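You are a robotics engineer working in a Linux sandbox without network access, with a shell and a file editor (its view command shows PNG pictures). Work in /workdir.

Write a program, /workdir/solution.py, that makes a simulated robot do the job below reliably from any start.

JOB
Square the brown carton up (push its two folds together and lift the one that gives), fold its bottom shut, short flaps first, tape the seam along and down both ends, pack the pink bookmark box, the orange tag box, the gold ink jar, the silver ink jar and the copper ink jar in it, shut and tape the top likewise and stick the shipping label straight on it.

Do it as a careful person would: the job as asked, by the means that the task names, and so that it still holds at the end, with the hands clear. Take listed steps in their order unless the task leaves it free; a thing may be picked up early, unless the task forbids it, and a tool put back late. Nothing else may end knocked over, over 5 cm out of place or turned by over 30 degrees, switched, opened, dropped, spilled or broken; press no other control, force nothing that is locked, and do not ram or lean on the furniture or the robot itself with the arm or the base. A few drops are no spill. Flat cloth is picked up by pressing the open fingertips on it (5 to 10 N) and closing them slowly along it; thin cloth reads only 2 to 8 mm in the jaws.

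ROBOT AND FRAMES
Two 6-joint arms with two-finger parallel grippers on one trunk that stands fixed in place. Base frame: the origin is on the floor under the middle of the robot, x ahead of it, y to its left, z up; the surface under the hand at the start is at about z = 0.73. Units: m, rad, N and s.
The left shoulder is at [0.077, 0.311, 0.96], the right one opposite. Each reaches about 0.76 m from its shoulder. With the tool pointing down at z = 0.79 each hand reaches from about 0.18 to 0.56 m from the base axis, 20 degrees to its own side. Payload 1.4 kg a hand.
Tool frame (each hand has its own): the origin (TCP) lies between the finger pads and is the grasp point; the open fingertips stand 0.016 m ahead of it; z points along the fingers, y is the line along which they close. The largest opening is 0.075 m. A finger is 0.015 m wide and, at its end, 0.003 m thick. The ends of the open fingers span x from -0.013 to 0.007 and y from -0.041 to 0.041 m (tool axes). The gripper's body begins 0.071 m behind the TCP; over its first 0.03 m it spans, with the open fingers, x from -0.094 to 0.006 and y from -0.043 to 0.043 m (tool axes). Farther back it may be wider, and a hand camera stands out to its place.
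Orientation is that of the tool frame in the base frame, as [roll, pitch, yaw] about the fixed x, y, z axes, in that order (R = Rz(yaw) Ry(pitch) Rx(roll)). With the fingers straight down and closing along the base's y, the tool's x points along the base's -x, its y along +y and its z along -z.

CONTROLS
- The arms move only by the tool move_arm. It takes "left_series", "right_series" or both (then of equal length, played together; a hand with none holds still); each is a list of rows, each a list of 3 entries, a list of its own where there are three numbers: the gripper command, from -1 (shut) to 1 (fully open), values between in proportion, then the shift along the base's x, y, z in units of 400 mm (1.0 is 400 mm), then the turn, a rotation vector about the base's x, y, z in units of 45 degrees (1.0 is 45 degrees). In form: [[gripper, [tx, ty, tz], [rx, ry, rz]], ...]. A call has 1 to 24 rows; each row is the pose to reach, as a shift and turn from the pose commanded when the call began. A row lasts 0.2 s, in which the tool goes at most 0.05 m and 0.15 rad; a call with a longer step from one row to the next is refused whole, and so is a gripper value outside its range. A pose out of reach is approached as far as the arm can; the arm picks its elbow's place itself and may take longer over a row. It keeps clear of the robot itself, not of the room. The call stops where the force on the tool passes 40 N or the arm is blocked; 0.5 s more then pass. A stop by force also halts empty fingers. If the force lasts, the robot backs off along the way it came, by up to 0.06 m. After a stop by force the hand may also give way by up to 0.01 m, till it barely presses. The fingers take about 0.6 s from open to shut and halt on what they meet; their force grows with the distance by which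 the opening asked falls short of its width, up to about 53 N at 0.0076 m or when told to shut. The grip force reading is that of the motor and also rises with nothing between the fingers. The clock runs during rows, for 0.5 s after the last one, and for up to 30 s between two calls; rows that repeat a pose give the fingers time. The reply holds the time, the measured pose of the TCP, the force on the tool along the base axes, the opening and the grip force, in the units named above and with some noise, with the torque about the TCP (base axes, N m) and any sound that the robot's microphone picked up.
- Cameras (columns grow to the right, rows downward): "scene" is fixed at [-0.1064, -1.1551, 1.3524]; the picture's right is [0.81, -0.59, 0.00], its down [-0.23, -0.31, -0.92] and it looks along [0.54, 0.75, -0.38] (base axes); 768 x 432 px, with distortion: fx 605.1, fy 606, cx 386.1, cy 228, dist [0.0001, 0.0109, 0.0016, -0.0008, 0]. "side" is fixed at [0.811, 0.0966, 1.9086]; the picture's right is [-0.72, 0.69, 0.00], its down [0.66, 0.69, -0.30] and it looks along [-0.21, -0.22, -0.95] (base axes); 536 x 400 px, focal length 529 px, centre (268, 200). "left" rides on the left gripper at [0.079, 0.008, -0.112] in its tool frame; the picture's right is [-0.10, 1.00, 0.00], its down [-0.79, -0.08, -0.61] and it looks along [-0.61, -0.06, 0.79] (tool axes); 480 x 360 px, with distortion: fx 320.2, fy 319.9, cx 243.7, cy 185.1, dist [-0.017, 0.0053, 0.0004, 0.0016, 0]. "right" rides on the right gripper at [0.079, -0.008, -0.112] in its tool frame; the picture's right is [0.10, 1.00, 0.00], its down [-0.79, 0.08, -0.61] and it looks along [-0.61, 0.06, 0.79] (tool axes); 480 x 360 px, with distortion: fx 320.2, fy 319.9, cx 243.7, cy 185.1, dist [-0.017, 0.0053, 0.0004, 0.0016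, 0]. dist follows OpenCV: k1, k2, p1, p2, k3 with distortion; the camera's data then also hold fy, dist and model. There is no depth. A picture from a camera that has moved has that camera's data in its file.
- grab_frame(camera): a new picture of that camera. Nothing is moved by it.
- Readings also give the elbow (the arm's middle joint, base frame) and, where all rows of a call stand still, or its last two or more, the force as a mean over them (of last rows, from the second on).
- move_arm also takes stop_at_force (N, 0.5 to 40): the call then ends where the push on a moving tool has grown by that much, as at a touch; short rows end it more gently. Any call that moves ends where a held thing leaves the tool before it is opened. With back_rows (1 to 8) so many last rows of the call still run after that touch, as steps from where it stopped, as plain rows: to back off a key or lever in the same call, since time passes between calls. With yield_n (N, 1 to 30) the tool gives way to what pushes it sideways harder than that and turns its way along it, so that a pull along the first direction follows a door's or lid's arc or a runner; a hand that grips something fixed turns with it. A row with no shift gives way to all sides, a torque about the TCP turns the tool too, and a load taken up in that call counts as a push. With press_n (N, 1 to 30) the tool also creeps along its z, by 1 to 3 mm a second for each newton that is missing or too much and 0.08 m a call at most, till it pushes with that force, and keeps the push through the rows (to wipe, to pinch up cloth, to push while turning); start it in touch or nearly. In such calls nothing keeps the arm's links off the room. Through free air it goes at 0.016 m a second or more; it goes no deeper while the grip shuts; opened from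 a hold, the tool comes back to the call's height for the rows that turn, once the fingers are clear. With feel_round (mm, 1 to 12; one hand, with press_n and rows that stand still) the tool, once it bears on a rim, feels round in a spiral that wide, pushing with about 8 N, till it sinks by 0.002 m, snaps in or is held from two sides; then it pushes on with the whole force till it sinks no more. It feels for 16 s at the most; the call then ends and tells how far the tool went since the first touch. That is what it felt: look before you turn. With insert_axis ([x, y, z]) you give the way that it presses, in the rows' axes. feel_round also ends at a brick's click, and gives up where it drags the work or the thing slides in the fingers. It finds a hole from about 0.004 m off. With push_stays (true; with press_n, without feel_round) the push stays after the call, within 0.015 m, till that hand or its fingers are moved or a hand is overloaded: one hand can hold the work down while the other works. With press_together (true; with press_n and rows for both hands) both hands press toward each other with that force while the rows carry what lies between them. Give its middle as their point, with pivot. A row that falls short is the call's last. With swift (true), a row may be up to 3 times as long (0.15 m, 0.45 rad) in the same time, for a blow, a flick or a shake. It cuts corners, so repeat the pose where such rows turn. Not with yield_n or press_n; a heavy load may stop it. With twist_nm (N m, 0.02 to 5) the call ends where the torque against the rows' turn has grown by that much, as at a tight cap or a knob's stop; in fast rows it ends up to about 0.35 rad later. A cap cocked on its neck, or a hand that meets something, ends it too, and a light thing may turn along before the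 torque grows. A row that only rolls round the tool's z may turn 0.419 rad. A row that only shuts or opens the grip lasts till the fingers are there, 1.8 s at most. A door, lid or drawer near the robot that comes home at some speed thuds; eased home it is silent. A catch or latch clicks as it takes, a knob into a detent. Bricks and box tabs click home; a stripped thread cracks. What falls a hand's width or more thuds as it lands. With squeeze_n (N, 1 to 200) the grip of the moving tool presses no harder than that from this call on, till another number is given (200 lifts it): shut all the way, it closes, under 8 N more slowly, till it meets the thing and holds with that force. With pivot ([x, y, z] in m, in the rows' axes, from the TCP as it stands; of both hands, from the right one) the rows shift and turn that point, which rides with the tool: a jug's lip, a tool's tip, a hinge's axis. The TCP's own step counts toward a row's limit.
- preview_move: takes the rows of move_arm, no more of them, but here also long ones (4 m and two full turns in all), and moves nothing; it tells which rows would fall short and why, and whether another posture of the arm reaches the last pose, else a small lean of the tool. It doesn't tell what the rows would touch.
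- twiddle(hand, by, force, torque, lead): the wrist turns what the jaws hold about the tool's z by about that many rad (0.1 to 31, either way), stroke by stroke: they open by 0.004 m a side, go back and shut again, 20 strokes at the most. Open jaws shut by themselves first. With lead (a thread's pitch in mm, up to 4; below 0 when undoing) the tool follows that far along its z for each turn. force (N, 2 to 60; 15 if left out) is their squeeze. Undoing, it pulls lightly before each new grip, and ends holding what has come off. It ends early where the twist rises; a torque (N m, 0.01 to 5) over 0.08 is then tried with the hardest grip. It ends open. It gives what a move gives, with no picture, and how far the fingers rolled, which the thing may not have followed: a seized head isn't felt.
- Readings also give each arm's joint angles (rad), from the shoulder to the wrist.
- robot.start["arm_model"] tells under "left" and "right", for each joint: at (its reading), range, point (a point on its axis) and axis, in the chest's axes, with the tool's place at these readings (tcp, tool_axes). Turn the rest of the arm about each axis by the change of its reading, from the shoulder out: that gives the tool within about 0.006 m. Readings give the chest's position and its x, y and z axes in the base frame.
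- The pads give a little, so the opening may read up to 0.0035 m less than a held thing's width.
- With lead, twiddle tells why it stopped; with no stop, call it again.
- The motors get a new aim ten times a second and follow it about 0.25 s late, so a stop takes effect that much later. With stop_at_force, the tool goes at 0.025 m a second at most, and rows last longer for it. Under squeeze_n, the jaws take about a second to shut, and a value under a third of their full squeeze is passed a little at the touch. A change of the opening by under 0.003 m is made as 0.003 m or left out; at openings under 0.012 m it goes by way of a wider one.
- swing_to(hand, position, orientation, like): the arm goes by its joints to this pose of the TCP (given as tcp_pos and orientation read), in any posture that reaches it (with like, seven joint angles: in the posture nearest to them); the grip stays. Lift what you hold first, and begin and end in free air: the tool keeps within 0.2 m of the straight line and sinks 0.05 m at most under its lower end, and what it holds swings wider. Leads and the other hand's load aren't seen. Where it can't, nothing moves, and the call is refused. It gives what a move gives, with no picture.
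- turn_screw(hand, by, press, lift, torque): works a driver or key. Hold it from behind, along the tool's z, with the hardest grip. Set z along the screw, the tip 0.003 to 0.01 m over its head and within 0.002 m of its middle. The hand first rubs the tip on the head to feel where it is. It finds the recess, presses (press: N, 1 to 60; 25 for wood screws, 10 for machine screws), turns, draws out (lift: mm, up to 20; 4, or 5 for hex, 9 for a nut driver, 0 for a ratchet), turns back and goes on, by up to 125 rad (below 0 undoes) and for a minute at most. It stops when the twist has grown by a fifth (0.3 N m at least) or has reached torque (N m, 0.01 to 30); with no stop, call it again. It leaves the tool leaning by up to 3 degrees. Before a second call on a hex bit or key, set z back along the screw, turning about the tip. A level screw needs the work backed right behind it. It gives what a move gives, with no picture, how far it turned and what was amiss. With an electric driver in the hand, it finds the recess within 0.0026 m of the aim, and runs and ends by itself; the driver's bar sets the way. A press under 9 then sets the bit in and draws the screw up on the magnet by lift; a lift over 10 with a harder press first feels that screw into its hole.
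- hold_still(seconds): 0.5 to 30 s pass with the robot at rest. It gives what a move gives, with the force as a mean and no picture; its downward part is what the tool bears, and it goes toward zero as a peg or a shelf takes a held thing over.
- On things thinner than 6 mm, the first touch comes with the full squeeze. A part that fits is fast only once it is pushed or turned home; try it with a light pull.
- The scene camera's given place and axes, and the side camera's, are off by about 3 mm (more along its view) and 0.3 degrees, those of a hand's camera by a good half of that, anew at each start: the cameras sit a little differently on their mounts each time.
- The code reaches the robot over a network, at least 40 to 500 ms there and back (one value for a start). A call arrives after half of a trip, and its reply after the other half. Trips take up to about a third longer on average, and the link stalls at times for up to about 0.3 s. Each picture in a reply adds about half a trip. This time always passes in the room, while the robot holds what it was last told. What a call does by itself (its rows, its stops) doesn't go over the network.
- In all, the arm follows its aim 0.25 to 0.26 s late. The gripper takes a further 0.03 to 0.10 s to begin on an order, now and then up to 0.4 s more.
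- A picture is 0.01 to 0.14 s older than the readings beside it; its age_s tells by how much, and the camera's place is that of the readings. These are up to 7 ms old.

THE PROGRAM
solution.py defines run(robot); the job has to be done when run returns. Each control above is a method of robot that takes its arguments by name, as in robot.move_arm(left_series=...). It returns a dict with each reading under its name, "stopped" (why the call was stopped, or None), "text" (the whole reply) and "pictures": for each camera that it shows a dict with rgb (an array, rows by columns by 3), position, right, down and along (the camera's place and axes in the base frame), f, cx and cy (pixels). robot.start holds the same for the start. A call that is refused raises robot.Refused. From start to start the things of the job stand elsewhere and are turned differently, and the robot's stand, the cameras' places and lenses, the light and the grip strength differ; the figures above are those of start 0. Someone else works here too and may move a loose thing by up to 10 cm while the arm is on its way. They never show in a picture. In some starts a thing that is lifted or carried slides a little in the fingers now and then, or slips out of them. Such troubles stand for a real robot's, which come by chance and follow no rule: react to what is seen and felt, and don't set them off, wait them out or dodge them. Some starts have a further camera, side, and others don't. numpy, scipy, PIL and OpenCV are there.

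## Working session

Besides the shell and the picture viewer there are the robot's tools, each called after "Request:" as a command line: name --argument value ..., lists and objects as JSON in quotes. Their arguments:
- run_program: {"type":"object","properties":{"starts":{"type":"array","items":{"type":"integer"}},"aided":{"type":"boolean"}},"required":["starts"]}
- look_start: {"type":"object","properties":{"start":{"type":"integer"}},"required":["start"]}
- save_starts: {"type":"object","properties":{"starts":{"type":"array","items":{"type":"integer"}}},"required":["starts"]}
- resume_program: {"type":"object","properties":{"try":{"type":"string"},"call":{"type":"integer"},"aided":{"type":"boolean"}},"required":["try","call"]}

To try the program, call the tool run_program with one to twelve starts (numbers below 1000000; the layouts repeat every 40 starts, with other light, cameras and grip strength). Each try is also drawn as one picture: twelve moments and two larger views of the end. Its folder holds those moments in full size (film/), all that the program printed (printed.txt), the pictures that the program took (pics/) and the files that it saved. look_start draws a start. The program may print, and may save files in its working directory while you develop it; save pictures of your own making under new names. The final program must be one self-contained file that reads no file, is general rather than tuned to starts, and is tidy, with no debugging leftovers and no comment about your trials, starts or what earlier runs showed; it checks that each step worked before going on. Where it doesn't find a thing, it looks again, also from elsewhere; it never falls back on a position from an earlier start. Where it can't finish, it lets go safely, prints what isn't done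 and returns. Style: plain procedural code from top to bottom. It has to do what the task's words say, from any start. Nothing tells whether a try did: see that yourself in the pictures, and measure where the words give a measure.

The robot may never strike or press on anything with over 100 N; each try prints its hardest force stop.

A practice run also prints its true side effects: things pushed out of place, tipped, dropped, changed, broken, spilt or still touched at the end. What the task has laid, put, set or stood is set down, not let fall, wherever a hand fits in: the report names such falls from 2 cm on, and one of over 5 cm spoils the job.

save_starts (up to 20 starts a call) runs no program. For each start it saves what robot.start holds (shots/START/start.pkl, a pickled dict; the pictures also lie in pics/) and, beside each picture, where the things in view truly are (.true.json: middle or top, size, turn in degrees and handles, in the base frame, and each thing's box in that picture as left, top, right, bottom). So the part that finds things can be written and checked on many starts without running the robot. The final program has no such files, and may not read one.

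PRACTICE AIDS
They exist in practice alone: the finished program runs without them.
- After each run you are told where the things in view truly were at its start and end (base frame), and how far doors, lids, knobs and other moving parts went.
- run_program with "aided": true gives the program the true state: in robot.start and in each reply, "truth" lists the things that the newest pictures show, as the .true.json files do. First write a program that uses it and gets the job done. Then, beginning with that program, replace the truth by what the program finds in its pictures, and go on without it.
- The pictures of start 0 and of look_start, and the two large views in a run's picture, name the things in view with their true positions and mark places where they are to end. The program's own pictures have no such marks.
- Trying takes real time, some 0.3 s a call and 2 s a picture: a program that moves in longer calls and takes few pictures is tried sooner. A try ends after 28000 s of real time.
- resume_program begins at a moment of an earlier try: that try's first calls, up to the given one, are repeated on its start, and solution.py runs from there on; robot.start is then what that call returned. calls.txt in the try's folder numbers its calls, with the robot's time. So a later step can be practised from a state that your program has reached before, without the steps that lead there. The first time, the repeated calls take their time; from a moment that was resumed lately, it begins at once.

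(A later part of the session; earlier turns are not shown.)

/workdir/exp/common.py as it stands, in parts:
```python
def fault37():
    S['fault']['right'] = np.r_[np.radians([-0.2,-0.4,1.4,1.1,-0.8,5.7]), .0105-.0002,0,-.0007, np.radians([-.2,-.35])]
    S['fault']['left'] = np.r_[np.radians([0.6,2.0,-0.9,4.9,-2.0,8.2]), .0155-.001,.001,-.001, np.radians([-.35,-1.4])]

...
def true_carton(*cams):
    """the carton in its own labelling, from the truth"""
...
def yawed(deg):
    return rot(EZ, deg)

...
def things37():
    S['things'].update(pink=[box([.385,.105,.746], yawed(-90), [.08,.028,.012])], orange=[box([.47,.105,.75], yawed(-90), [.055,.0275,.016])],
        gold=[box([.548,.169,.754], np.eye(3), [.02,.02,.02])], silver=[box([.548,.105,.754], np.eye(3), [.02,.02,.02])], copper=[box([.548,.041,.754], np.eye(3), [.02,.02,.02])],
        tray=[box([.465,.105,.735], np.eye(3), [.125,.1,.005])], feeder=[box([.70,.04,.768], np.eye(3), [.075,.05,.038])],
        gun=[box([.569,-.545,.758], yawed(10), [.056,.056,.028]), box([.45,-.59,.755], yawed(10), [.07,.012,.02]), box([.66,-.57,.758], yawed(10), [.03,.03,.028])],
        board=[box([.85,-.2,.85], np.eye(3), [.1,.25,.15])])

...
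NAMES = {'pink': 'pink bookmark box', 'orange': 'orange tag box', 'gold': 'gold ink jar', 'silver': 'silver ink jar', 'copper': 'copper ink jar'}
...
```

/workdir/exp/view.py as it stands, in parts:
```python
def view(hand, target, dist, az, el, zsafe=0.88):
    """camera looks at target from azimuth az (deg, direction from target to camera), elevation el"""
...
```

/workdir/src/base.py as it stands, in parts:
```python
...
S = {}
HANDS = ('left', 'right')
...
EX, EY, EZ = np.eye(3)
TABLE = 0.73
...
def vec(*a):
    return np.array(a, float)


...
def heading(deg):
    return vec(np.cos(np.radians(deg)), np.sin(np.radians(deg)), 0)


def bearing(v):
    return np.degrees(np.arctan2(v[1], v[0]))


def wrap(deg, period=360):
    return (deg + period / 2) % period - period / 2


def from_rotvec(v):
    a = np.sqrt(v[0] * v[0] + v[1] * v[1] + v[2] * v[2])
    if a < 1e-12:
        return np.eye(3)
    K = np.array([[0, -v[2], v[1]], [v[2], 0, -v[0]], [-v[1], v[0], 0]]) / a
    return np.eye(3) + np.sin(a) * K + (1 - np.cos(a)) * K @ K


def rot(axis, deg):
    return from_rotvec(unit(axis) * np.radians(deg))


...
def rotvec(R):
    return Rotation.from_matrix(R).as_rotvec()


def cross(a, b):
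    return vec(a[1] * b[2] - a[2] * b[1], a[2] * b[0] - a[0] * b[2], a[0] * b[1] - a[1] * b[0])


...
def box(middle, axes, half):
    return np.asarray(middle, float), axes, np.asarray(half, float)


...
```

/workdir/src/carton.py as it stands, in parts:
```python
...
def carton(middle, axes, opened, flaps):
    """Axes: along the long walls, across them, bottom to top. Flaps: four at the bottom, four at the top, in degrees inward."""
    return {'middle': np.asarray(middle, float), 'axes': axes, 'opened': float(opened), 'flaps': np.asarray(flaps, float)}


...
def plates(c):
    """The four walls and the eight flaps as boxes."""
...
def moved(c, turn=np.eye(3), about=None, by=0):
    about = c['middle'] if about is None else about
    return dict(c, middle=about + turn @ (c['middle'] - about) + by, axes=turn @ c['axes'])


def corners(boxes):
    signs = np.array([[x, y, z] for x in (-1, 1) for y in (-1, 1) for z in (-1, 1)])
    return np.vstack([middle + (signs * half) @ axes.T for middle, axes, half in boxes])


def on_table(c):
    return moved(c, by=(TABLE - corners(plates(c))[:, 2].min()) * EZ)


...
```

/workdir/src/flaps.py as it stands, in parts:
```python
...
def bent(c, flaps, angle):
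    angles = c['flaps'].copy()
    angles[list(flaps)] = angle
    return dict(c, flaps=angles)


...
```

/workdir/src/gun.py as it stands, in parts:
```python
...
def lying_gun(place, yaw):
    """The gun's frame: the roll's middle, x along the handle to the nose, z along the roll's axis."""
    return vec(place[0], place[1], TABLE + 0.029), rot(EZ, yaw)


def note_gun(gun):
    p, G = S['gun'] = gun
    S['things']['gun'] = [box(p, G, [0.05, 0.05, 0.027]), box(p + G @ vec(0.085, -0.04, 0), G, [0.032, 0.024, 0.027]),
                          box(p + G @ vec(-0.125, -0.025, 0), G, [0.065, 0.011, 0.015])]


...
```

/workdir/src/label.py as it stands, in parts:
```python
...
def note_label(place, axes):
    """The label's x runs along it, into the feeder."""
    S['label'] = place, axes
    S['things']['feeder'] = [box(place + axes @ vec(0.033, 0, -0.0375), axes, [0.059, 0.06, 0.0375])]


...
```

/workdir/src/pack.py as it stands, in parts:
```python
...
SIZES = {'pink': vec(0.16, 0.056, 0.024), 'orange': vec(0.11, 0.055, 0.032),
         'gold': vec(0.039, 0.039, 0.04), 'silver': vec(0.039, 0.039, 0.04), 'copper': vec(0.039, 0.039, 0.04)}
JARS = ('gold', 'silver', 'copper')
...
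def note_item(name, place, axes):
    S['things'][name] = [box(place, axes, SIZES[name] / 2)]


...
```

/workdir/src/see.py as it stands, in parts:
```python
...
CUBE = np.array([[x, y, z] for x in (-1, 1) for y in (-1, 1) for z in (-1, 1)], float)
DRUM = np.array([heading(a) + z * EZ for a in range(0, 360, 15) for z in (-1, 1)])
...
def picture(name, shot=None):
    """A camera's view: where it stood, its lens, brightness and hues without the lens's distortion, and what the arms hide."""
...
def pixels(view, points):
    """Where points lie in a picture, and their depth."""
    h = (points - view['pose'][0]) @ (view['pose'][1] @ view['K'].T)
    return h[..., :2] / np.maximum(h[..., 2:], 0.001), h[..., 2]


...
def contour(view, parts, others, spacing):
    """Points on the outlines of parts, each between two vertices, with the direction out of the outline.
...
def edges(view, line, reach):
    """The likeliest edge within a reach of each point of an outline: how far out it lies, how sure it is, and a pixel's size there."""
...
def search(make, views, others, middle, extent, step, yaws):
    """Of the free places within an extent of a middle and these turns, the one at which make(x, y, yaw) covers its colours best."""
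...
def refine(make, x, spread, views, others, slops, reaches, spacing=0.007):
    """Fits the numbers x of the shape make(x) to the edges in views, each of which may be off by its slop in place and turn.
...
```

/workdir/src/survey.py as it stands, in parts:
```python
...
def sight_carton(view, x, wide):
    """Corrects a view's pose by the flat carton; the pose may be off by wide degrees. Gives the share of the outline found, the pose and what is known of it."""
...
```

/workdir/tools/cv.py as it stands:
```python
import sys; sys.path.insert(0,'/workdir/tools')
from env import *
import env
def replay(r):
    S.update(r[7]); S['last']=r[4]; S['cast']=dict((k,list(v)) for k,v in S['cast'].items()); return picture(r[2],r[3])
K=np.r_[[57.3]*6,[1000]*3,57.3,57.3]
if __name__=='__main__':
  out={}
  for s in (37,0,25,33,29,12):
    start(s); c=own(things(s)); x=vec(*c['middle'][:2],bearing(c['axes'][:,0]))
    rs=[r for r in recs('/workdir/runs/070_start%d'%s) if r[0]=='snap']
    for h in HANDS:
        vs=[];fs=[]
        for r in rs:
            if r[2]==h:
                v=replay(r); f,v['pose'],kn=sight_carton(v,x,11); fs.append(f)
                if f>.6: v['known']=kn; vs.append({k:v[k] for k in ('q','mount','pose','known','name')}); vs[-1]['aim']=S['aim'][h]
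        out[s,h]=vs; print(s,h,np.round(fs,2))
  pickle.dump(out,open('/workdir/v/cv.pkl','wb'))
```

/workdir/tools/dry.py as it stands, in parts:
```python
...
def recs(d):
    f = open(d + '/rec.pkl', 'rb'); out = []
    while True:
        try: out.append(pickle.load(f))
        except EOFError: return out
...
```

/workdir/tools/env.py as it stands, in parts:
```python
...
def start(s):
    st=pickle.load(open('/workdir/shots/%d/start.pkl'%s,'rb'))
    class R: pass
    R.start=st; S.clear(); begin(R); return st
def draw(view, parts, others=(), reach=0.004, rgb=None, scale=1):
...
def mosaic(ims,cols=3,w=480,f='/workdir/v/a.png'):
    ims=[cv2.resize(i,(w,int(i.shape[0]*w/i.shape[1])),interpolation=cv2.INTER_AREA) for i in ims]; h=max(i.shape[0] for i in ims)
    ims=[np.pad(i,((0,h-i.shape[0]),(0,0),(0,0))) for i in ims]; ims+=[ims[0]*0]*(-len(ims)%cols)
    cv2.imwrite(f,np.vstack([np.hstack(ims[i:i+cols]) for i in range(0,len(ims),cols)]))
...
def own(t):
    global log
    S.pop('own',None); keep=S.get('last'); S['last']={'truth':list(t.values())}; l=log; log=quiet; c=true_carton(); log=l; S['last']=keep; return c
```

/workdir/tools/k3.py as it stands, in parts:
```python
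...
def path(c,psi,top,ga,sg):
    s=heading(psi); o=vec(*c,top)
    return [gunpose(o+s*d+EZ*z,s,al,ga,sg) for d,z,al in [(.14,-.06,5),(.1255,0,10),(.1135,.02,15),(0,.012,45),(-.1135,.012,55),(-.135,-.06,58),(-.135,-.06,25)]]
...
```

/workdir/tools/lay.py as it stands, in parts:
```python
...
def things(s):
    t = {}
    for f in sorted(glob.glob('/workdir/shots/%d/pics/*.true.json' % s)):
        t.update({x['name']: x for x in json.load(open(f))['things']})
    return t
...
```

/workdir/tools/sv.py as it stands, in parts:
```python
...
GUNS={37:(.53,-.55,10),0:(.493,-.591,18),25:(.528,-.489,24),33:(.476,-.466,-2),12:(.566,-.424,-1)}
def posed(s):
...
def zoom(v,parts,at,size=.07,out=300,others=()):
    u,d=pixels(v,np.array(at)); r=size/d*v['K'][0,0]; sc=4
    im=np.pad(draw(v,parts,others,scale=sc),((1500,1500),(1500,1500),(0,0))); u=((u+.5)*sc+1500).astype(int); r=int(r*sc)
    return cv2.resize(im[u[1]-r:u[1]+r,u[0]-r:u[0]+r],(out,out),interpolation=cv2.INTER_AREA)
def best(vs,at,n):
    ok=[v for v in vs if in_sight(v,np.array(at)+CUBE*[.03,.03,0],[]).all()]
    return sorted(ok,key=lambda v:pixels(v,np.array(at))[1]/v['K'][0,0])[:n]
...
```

```bash
cd /workdir && cat > src/things.py <<'EOF'


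# ---------------------------------------------------------------- how the things look

# For each thing the step and the turns with which it is sought, and the share of its outline that must be found.
SEARCH = {'flat': (0.012, np.arange(0, 180, 8), 0.55), 'tray': (0.012, np.arange(0, 180, 8), 0.3), 'gun': (0.01, np.arange(0, 360, 8), 0.45),
          'label': (0.01, np.arange(-60, 61, 10), 0.45), 'pink': (0.008, np.arange(0, 180, 8), 0.45), 'orange': (0.008, np.arange(0, 180, 10), 0.45),
          'gold': (0.005, [0], 0.35), 'silver': (0.005, [0], 0.3), 'copper': (0.005, [0], 0.35)}


def part(at, middle, half, colour, form=CUBE):
    return box(at[0] + at[1] @ middle, at[1], half), colour, form


def placed(x, z):
    return vec(x[0], x[1], z), rot(EZ, x[2])


def flat_carton(x):
    u = heading(x[2])
    return carton(vec(x[0], x[1], TABLE + 0.0061), np.stack([u, EZ, cross(u, EZ)], 1), 2, np.zeros(8))


def carton_parts(c):
    return [(plate, 'tan', CUBE) for plate in plates(c)]


def flat_parts(x, colour='card'):
    """The upper face of the flat carton."""
    every, thin = plates(flat_carton(x)), 0.0015
    return [(box(every[k][0] + thin * EZ - trim * every[k][1][:, 1], every[k][1], every[k][2] - vec(0, trim, thin)), colour, CUBE)
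            for k, trim in ((1, 0), (2, 0), (5, 0.0004), (6, 0.0009), (9, 0.0004), (10, 0.0009))]


def thing_parts(name, x):
    """The parts by which a loose thing is known, at a place and turn x."""
    at = placed(x, TABLE)
    if name == 'flat':
        return flat_parts(x)
    if name == 'gun':
        return [part(at, vec(-0.0023, 0.006, 0.03), (0.0536, 0.0536, 0.024), 'tape', DRUM), part(at, vec(-0.0023, 0.006, 0.054), (0.0355, 0.0355, 0.001), 'red', DRUM),
                part(at, vec(-0.1257, -0.0225, 0.0295), (0.0635, 0.01, 0.015), 'red')]
    if name == 'label':
        return [part(at, vec(0, 0, 0.0745), (0.051, 0.0387, 0.0002), 'white'), part(at, vec(0.036, 0, 0.037), (0.0535, 0.0586, 0.0366), 'silver')]
    if name == 'tray':
        return [part(at, vec(0, 0, 0.005), (0.125, 0.1, 0.005), 'green')]
    if name in JARS:
        return [part(at, vec(0, 0, 0.036), (0.0187, 0.0187, 0.008), name, DRUM)]
    return [part(at, vec(0, 0, 0.003 + SIZES[name][2] / 2), SIZES[name] / 2, name)]


def known(*but):
    return [b for name, boxes in S['things'].items() if name not in but + ('tray', 'beyond') for b in boxes]


def slops(views):
    return [(0.0015, 0.005) if view['name'] in HANDS else (0.002, 0.003) for view in views]


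def locate(name, views, middle, extent):
    """Where a thing lies within an extent of a middle, and the share of its outline that the views show there."""
    step, yaws, _ = SEARCH[name]
    others = known(name, 'feeder' if name == 'label' else name)
    x = search(lambda x: thing_parts(name, x)[:1 if name == 'label' else None], views, [] if name == 'tray' else others, middle, extent, step, yaws)
    spread = vec(0.02, 0.02, 0.01 if name in JARS else 10)
    return refine(lambda x: thing_parts(name, x), x, spread, views, others, slops(views), (1.2 * step, 0.006, 0.004, 0.003), 0.004 if name in JARS else 0.007)[:2]
EOF
cat > /tmp/g.py <<'EOF'
import sys; sys.path.insert(0,'/workdir/tools')
from sv import *
TN={**NAMES,'label':'shipping label'}
rng=np.random.default_rng(0)
for s in (37,0,25,33,29,12):
    vs,x=posed(s); t=things(s); S['things']={'carton':plates(flat_carton(x))}
    fixed=[v for v in vs if v['name']=='scene'][:1]
    print(s,[v['name'][:2] for v in vs].count('le'),len(fixed))
    for name in ('gun','label','tray','pink','orange','gold','silver','copper'):
        if name=='gun': g=GUNS[s]; G=lying_gun(vec(g[0],g[1],0)+yawed(g[2])@vec(.039,.005,0),g[2]); tr=vec(*G[0][:2],g[2])
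        elif name=='tray': tr=vec(*t['orange tag box']['centre'][:2],t['orange tag box']['yaw']+90)
        else: tr=vec(*t[TN[name]]['centre'][:2],t[TN[name]]['yaw']+(90 if name=='label' else 0))
        out=''
        for views in (fixed, best([v for v in vs if v['name'] in HANDS],vec(tr[0],tr[1],.76),1)):
            t0=time.time(); y,f=locate(name,views,vec(.5,-.15),(.3,.6)) if views else (tr*0,0); d=y-tr
            out+=' | %5.0f %5.0f %4.0f f%.2f %.1fs'%(1000*d[0],1000*d[1],wrap(d[2],180) if name not in JARS else 0,f,time.time()-t0)
        print('  %7s'%name,out)
        if name in SIZES: note_item(name,vec(tr[0],tr[1],.734+SIZES[name][2]/2),yawed(tr[2]))
        if name=='gun': note_gun(G)
        if name=='label': note_label(*placed(tr,.805))
EOF
python3 /tmp/g.py
```

```text
37 4 1
      gun  |   -84   635   13 f0.14 1.4s |     1     0    2 f0.49 1.4s
    label  |    -2    -2    0 f0.83 0.2s |    30   -26   -1 f0.28 0.2s
     tray  |    -3     1    0 f0.50 0.4s |    -5     6   -0 f0.57 0.3s
     pink  |     3     6    0 f0.88 0.7s |     1     4   -0 f0.84 0.7s
   orange  |     3     6    0 f0.61 0.5s |     1     4    0 f0.69 0.5s
     gold  |    -1    -2    0 f0.76 0.1s |     1     4    0 f0.80 0.1s
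   silver  |   247  -520    0 f0.44 0.1s |     1     3    0 f0.60 0.1s
   copper  |    -4    -5    0 f0.82 0.1s |    -1    -3    0 f0.82 0.1s
0 12 1
      gun  |     2     1    0 f0.65 1.3s |     3     3   36 f0.75 1.3s
    label  |   -43   182   45 f0.19 0.1s |     3     0   -1 f0.90 0.1s
     tray  |   -28    25   90 f0.29 0.3s |   -73     7   -0 f0.39 0.3s
     pink  |     2     5   -0 f0.84 0.7s |     1     2   -0 f0.90 0.6s
   orange  |     3     6   -0 f0.77 0.4s |    35    -5  -41 f0.31 0.4s
     gold  |     7    14    0 f0.29 0.1s |    -0    -0    0 f0.60 0.1s
   silver  |  -339    45    0 f0.36 0.1s |    14    11    0 f0.51 0.1s
   copper  |    -1    -2    0 f0.82 0.1s |    -1    -2    0 f0.78 0.1s
25 12 1
      gun  |    -7    -6  -33 f0.59 1.2s |    -2     1   -0 f0.89 1.3s
    label  |    -3    -4   -1 f0.77 0.1s |    -1    -2   -0 f0.91 0.1s
     tray  |    -7     5   -0 f0.76 0.4s |   -67    12   -0 f0.39 0.4s
     pink  |   191  -536   14 f0.00 0.7s |    -0    -1   -0 f0.90 0.7s
   orange  |    23   -74  -64 f0.21 0.4s |     2     3    0 f0.56 0.5s
     gold  |    -2     1    0 f0.71 0.1s |    -0     0    0 f0.82 0.1s
   silver  |    -0     2    0 f0.58 0.1s |    23    24    0 f0.42 0.1s
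   copper  |    -2    -5    0 f0.64 0.1s |    -3    -3    0 f0.82 0.1s
33 11 1
      gun  |     2    11    2 f0.78 1.4s |    -1     3   -1 f0.70 1.5s
    label  |  -134  -589   48 f0.19 0.2s |    -1    -0    0 f0.82 0.2s
     tray  |    -1   169  -11 f0.28 0.4s |   -27    26   90 f0.57 0.4s
     pink  |    -1    -5    0 f0.75 0.7s |     1     2    0 f0.88 0.7s
   orange  |    -0    -4    0 f0.80 0.5s |     1     2    0 f0.75 0.5s
     gold  |    -4     5    0 f0.76 0.1s |    -0     5    0 f0.76 0.1s
   silver  |    -1     1    0 f0.51 0.1s |    -1     1    0 f0.60 0.1s
   copper  |    -2     3    0 f0.66 0.1s |    -2    -3    0 f0.78 0.1s
29 11 1Traceback (most recent call last):
  File "/tmp/g.py", line 10, in <module>
    if name=='gun': g=GUNS[s]; G=lying_gun(vec(g[0],g[1],0)+yawed(g[2])@vec(.039,.005,0),g[2]); tr=vec(*G[0][:2],g[2])
                      ~~~~^^^
KeyError: 29
```

```bash
cd /workdir && cat > /tmp/h.py <<'EOF'
import sys; sys.path.insert(0,'/workdir/tools')
from sv import *
ims=[]
for s in (0,25,33,12):
    vs,x=posed(s); t=things(s); at=t['orange tag box']['centre']
    fixed=[v for v in vs if v['name']=='scene'][:1]
    hv=best([v for v in vs if v['name'] in HANDS],vec(*t['silver ink jar']['centre']),1)
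    ims+=[zoom(fixed[0],[],vec(*at)+[.06,-.02,0],.24,400), zoom(hv[0],[],vec(*at)+[.03,0,0],.16,400), zoom(hv[0],[],t['silver ink jar']['centre'],.06,400)]
mosaic(ims,3,400)
EOF
python3 /tmp/h.py
```

```text
(no output)
```

View /workdir/v/a.png

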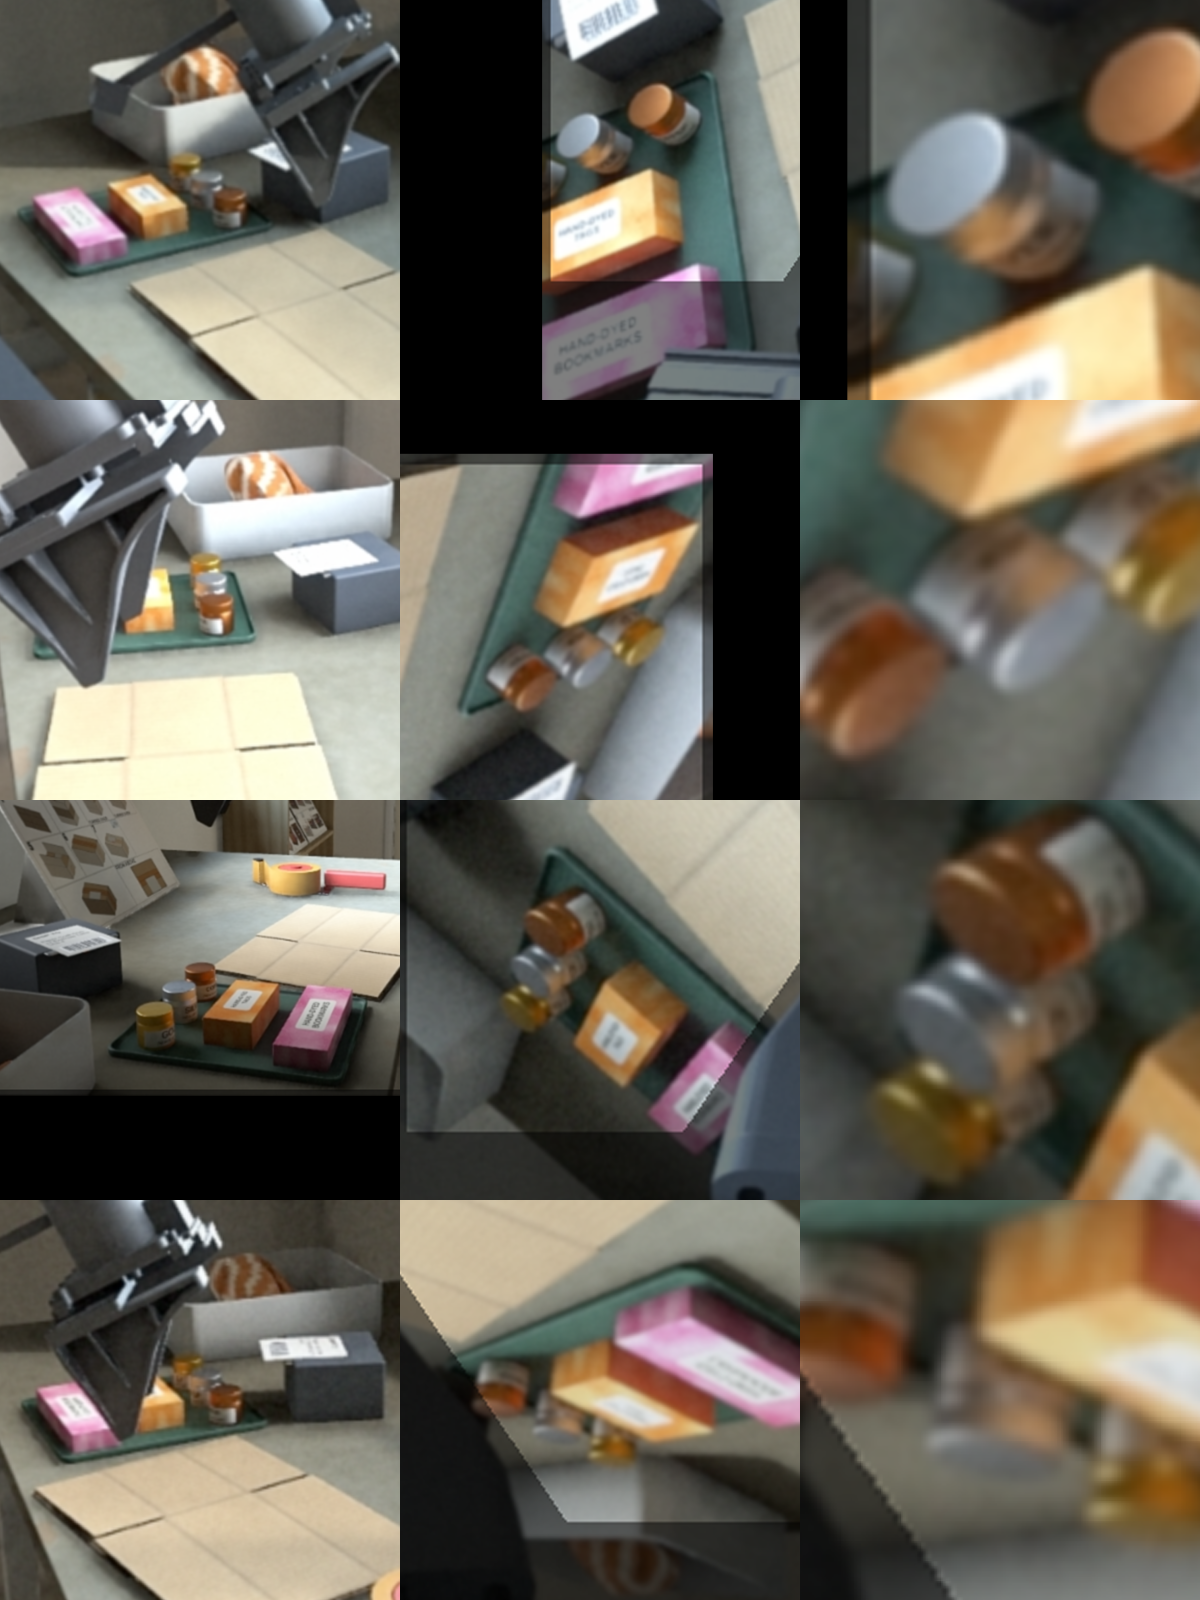

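```bash
cd /workdir && cat > tools/cf.py <<'EOF'
import sys; sys.path.insert(0,'/workdir/tools')
from cv import *
def setup37():
    vs,x=None,None
    st=start(37); c=own(things(37)); x=vec(*c['middle'][:2],bearing(c['axes'][:,0]))
    rs=[r for r in recs('/workdir/runs/070_start37') if r[0]=='snap']
    cast={}
    for r in rs: cast.update(r[7]['cast'])
    S['cast']=cast
    for n in S['fixed']:
        v=picture(n,st['pictures'][n]); f,p,k=sight_carton(v,x,1)
        S['nudge'][n]=np.r_[p[0]-v['pose'][0],rotvec(p[1]@v['pose'][1].T)]
    fault37(); things37()
def old(run):
    """groups of views taken at one moment, with the true carton"""
    out=[]; env.log=quiet
    for r in recs('/workdir/runs/'+run):
        if r[0]=='move':
            S['held']=r[3]['held']
            if 'own' in r[3]: S['own']=r[3]['own']
            out.append(None); continue
        S['last']=dict(r[4],truth=r[5]); 
        try: c=true_carton()
        except Exception: continue
        v=picture(r[2],r[3])
        if out and out[-1]: out[-1][1].append(v); out[-1][2]=c
        else: out.append([r[1],[v],c])
    return [o for o in out if o]
if __name__=='__main__':
    setup37(); print(S['nudge'])
    ims=[]
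    for run in sys.argv[1:]:
        gs=old(run+'_start37'); print(run,[(g[0],''.join(v['name'][:2] for v in g[1])) for g in gs])
        for g in gs[::max(1,len(gs)//3)][:3]:
            v=g[1][0]; u,d=pixels(v,g[2]['middle']); r=.22/d*v['K'][0,0]; sc=3
            im=np.pad(draw(v,carton_parts(g[2]),[],scale=sc),((900,900),(900,900),(0,0))); u=((u+.5)*sc+900).astype(int); r=min(int(r*sc),800)
            ims.append(cv2.resize(im[u[1]-r:u[1]+r,u[0]-r:u[0]+r],(440,440),interpolation=cv2.INTER_AREA))
    mosaic(ims,3,440)
EOF
python3 tools/cf.py 037 061 064 065 2>&1 | grep -v '>'
```

```text
{'scene': array([ 0.008, -0.002, -0.004,  0.002, -0.002,  0.009]), 'side': array([-0.004,  0.   , -0.008, -0.002, -0.002, -0.005])}
037 [(48, 'sc'), (52, 'sc'), (59, 'sc'), (63, 'sc')]
061 [(295, 'sc'), (297, 'sc'), (299, 'sc'), (301, 'sc'), (303, 'sc'), (305, 'sc'), (308, 'scsi'), (319, 'sc'), (323, 'scsi'), (330, 'sc'), (335, 'scsi')]
064 [(483, 'sc'), (486, 'sc'), (489, 'sc'), (491, 'sc'), (493, 'sc'), (495, 'sc'), (499, 'scscsi'), (504, 'scsi'), (509, 'scsi'), (512, 'scsi'), (515, 'scsi'), (518, 'scsi'), (523, 'scsi'), (527, 'scsi'), (535, 'sc'), (537, 'sc'), (540, 'sc'), (542, 'sc'), (545, 'sc'), (547, 'sc'), (549, 'scscsi'), (558, 'sc'), (562, 'sc'), (566, 'sc'), (570, 'sc'), (574, 'sc'), (578, 'scscsi'), (583, 'scsi'), (587, 'scsi'), (596, 'sc'), (600, 'sc'), (604, 'sc'), (608, 'sc'), (612, 'sc'), (616, 'scscsi'), (621, 'scsi'), (624, 'sisc'), (630, 'sc'), (632, 'sc'), (634, 'sc'), (636, 'sc'), (638, 'scsi'), (641, 'scri'), (657, 'sc'), (661, 'sc'), (663, 'sc'), (671, 'sc'), (673, 'sc'), (675, 'sc'), (677, 'sc'), (679, 'sc'), (681, 'sc'), (683, 'sc'), (685, 'sc'), (689, 'sisc')]
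065 [(558, 'sc'), (562, 'sc'), (566, 'sc'), (570, 'sc'), (574, 'sc'), (578, 'scscsi'), (583, 'scsi'), (591, 'scsi'), (599, 'sc'), (603, 'sc'), (607, 'sc'), (611, 'sc'), (615, 'sc'), (619, 'scscsi'), (624, 'scsi'), (630, 'sc'), (632, 'sc'), (634, 'sc'), (636, 'sc'), (638, 'scsi'), (642, 'siscscri'), (659, 'sc'), (663, 'sc'), (665, 'sc'), (673, 'sc'), (675, 'sc'), (677, 'sc'), (679, 'sc'), (681, 'sc'), (683, 'sc'), (685, 'sc'), (687, 'sc'), (691, 'sisc')]
```

View /workdir/v/a.png

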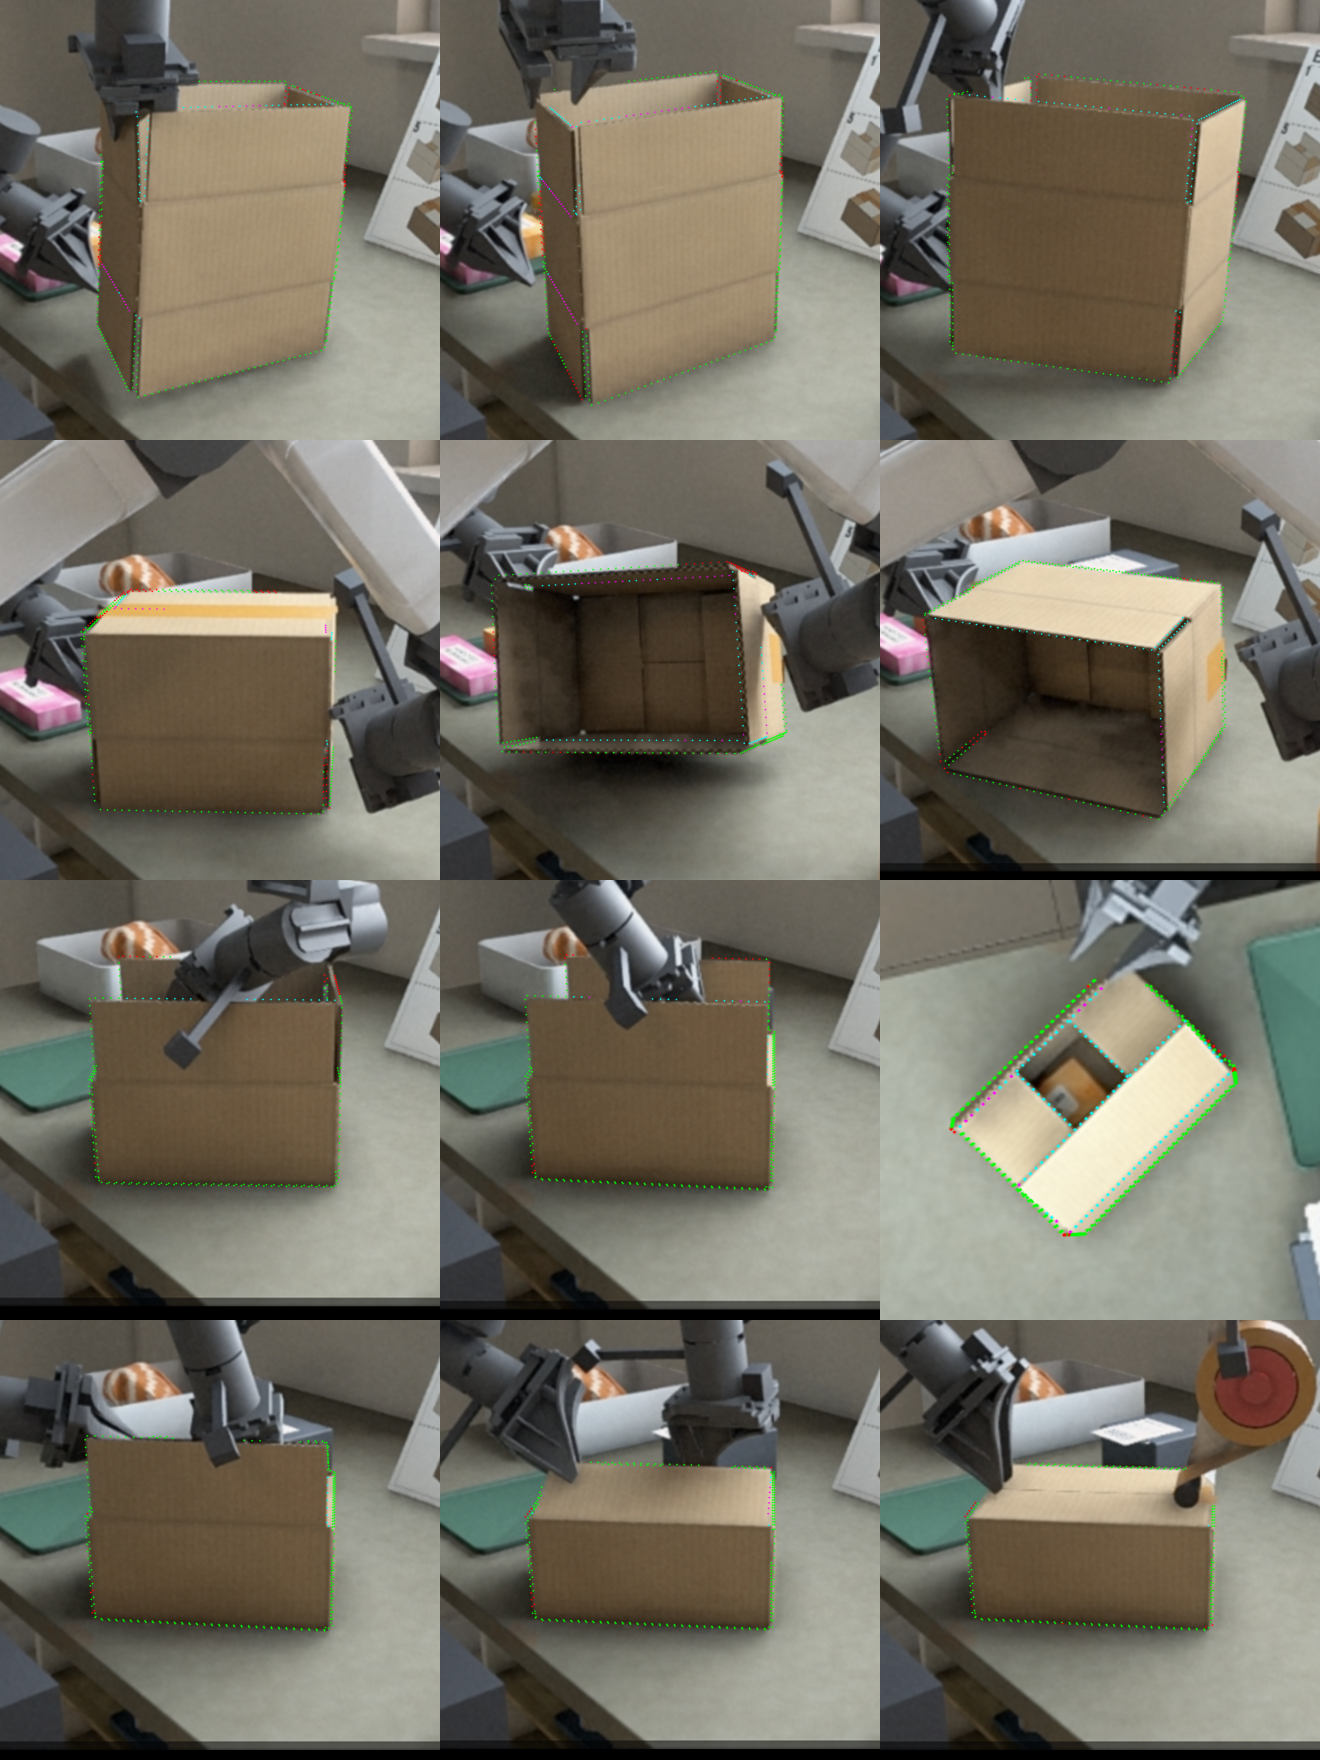

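```bash
cd /workdir && cat >> src/things.py <<'EOF'


def level(c):
    """The carton resting on the table, with the axis that is most nearly upright quite so."""
    up = c['axes'][:, np.abs(c['axes'][2]).argmax()]
    return on_table(moved(c, from_rotvec(cross(up, EZ) * np.sign(up[2]))))


def altered(c, x):
    """The carton shifted, turned, sheared and with its flaps bent by the numbers x."""
    return dict(moved(c, from_rotvec(np.radians(x[3:6])), by=x[:3]), opened=c['opened'] + x[6], flaps=c['flaps'] + x[7:])


def flap_angle(c, k, views):
    """The angle at which the views show the edges of flap k best."""
    angles, scores, others = np.arange(-20, 125, 4), [], known('carton')
    for angle in angles:
        scores.append(0)
        for view in views:
            line = contour(view, carton_parts(bent(c, [k], angle)), others, 0.007)
            if len(line['points']) > 3:
                miss, sure, pixel = edges(view, line, 0.003)
                scores[-1] += (np.minimum(sure, 0.5) * np.exp(-0.5 * (miss / (pixel + 0.001)) ** 2) - 0.2).sum()
    return angles[np.argmax(scores - ((angles - c['flaps'][k]) / 40) ** 2)]


def fit_carton(c, views, wide=False):
    """The carton as the views show it near where it is thought to be, the share of its outline found, and how far it may be off."""
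    c, others = level(c), known('carton')
    if wide:
        x = search(lambda x: carton_parts(moved(c, rot(EZ, x[2]))), views, [], c['middle'], (0.13, 0.13), 0.012, np.arange(-42, 43, 7))
        c = moved(c, rot(EZ, x[2]), by=vec(*(x[:2] - c['middle'][:2]), 0))
    spread = np.r_[0.015, 0.015, 0.001, 0.4, 0.4, 5, 3, np.full(8, 3)]
    x, found, _, information = refine(lambda x: carton_parts(altered(c, x)), np.zeros(15), spread, views, others, slops(views), (0.018, 0.012, 0.007, 0.004, 0.003))
    doubt = np.sqrt(np.diag(np.linalg.inv(information)))
    return level(altered(c, x)), found, max(doubt[0], doubt[1], 0.002 * doubt[5])
EOF
cat > /tmp/k.py <<'EOF'
import sys; sys.path.insert(0,'/workdir/tools')
from cf import *
setup37(); rng=np.random.default_rng(0)
for run in sys.argv[1:]:
    for n,views,c in old(run+'_start37')[::2]:
        if abs(np.abs(c['axes'][2]).max()-1)>.003 or corners(plates(c))[:,2].min()>.736: continue
        out=''
        for names in (('scene',),('scene','side')):
            vs=[v for nm in names for v in [u for u in views if u['name']==nm][:1]]
            if len(vs)<len(names): continue
            g=altered(c,rng.normal(size=15)*np.r_[.008,.008,0,0,0,3,2,[3]*8]); t0=time.time()
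            f,found,doubt=fit_carton(g,vs); d=(f['middle']-c['middle'])*1000
            out+=' | %4.0f %4.0f %3.0f yaw %4.1f op %4.1f fl %3.0f f%.2f d%.1f %.1fs'%(*d,np.degrees(rotvec(f['axes']@c['axes'].T)[2]),f['opened']-c['opened'],np.abs(f['flaps']-c['flaps']).max(),found,1000*doubt,time.time()-t0)
        print(run,n,out)
EOF
python3 /tmp/k.py 035 037 058 061 064 2>&1 | grep -v '>'
```

```text
035 20  |    5    5  -1 yaw  0.0 op  0.5 fl   7 f0.86 d3.9 0.1s
035 24  |    2    1   1 yaw  0.4 op -0.8 fl   5 f0.89 d3.7 0.1s
035 28  |   -2   -4  -3 yaw -0.4 op -1.5 fl   4 f0.84 d3.5 0.1s
035 40  |    0    3  -0 yaw -0.0 op -0.2 fl   2 f0.78 d3.6 0.1s
037 59  |    1    2  -8 yaw -2.8 op  2.6 fl   6 f0.81 d3.4 0.1s
058 276  |    0   -2   1 yaw  0.7 op  0.3 fl   4 f0.60 d3.2 0.1s |    1    0   1 yaw  0.0 op  0.7 fl   4 f0.72 d2.4 0.1s
058 288 
061 295  |    0    0   1 yaw -0.4 op  0.6 fl   4 f0.75 d3.6 0.1s
061 308  |    6    6   3 yaw  0.6 op -0.2 fl   3 f0.86 d3.4 0.1s |    3    2   2 yaw  0.2 op  0.4 fl   3 f0.82 d2.5 0.1s
061 323  |  -12  -16  10 yaw  1.3 op  3.4 fl   7 f0.70 d3.4 0.1s |    2    2   1 yaw -0.2 op -0.1 fl   3 f0.78 d2.4 0.1s
061 335  |    0    7   4 yaw  0.3 op -3.0 fl   6 f0.72 d2.9 0.1s |    3    3   7 yaw -0.5 op  0.5 fl   5 f0.84 d2.3 0.1s
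064 483  |    3    5   2 yaw -0.1 op -0.3 fl  10 f0.83 d3.0 0.1s
064 489  |    4    5   5 yaw -0.7 op -1.0 fl   5 f0.86 d3.1 0.1s
064 493  |    4    4   5 yaw -0.3 op -0.2 fl   8 f0.76 d3.0 0.1s
064 499  |    4    4   5 yaw -0.4 op -0.5 fl   3 f0.74 d3.1 0.1s |    3    3   4 yaw -0.1 op -0.0 fl   6 f0.77 d2.4 0.1s
064 509  |    7   -1   4 yaw -1.7 op  3.4 fl   3 f0.84 d3.1 0.1s |    2    3   3 yaw -0.0 op  0.4 fl   4 f0.87 d2.3 0.1s
064 515  |    2    2   5 yaw -0.2 op -0.1 fl   3 f0.76 d3.1 0.1s |    2    1   7 yaw -0.4 op  3.5 fl   5 f0.89 d2.4 0.1s
064 523  |    6    2   2 yaw -0.1 op  3.4 fl   5 f0.88 d3.1 0.1s |    2    3   3 yaw -0.1 op  3.2 fl   4 f0.91 d2.4 0.1s
064 535  |    1    1   4 yaw -1.1 op -1.0 fl   3 f0.86 d3.1 0.1s
064 540  |    1    1   5 yaw -0.1 op -0.1 fl   4 f0.85 d3.2 0.1s
064 545  |    0   -1   9 yaw -1.0 op -0.7 fl  10 f0.85 d3.2 0.1s
064 549  |    0    1   4 yaw -0.8 op -0.6 fl   6 f0.87 d3.1 0.1s |    1   -0   1 yaw  0.1 op  0.3 fl   6 f0.92 d2.4 0.1s
064 562  |    4    3   3 yaw -0.1 op  1.0 fl   4 f0.92 d3.1 0.1s
064 570  |    2    1   1 yaw -1.1 op -0.3 fl   5 f0.92 d3.2 0.1s
064 578  |    3    3   2 yaw -0.6 op  0.1 fl   4 f0.93 d3.1 0.1s |    2    2   8 yaw -0.2 op  0.5 fl   5 f0.93 d2.4 0.1s
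064 587  |   -4   -5   7 yaw -1.7 op -1.0 fl   8 f0.83 d3.1 0.1s |    2    3   2 yaw  0.0 op  0.4 fl   6 f0.92 d2.4 0.1s
064 600  |    0    1   0 yaw -0.3 op -0.6 fl   4 f0.91 d3.2 0.1s
064 608  |   -6   -7   2 yaw -1.7 op -2.5 fl   5 f0.81 d3.4 0.1s
064 616  |   -5   -7   4 yaw -1.0 op -1.4 fl   4 f0.72 d3.4 0.1s |    2    1   2 yaw -0.1 op  0.4 fl   4 f0.86 d2.5 0.1s
064 624  |   -4   -6   2 yaw -0.9 op -1.6 fl   4 f0.73 d3.3 0.1s |   -1   -2   4 yaw  0.0 op -0.2 fl   5 f0.81 d2.5 0.1s
064 632  |    2    4   1 yaw  0.4 op  0.3 fl   4 f0.77 d3.3 0.1s
064 636  |    1    3   1 yaw -0.1 op -0.2 fl   4 f0.80 d3.3 0.1s
064 641  |    2    3   2 yaw  0.2 op -0.1 fl   4 f0.79 d3.3 0.1s
064 661  |    2    3   1 yaw -0.1 op -0.4 fl   4 f0.85 d3.3 0.1s
064 671  |    1    1   6 yaw -0.2 op -0.6 fl   8 f0.73 d3.3 0.1s
064 675  |    2    3   5 yaw -0.2 op -0.4 fl   6 f0.80 d3.3 0.1s
064 679  |    1    2   5 yaw -0.3 op -0.5 fl   6 f0.83 d3.3 0.1s
064 683  |    2    2   4 yaw -0.2 op -0.3 fl   6 f0.79 d3.3 0.1s
064 689  |    2    3   1 yaw  0.3 op  0.3 fl   7 f0.73 d3.3 0.1s |    1    0  11 yaw -0.6 op -0.4 fl   8 f0.82 d2.5 0.1s
```

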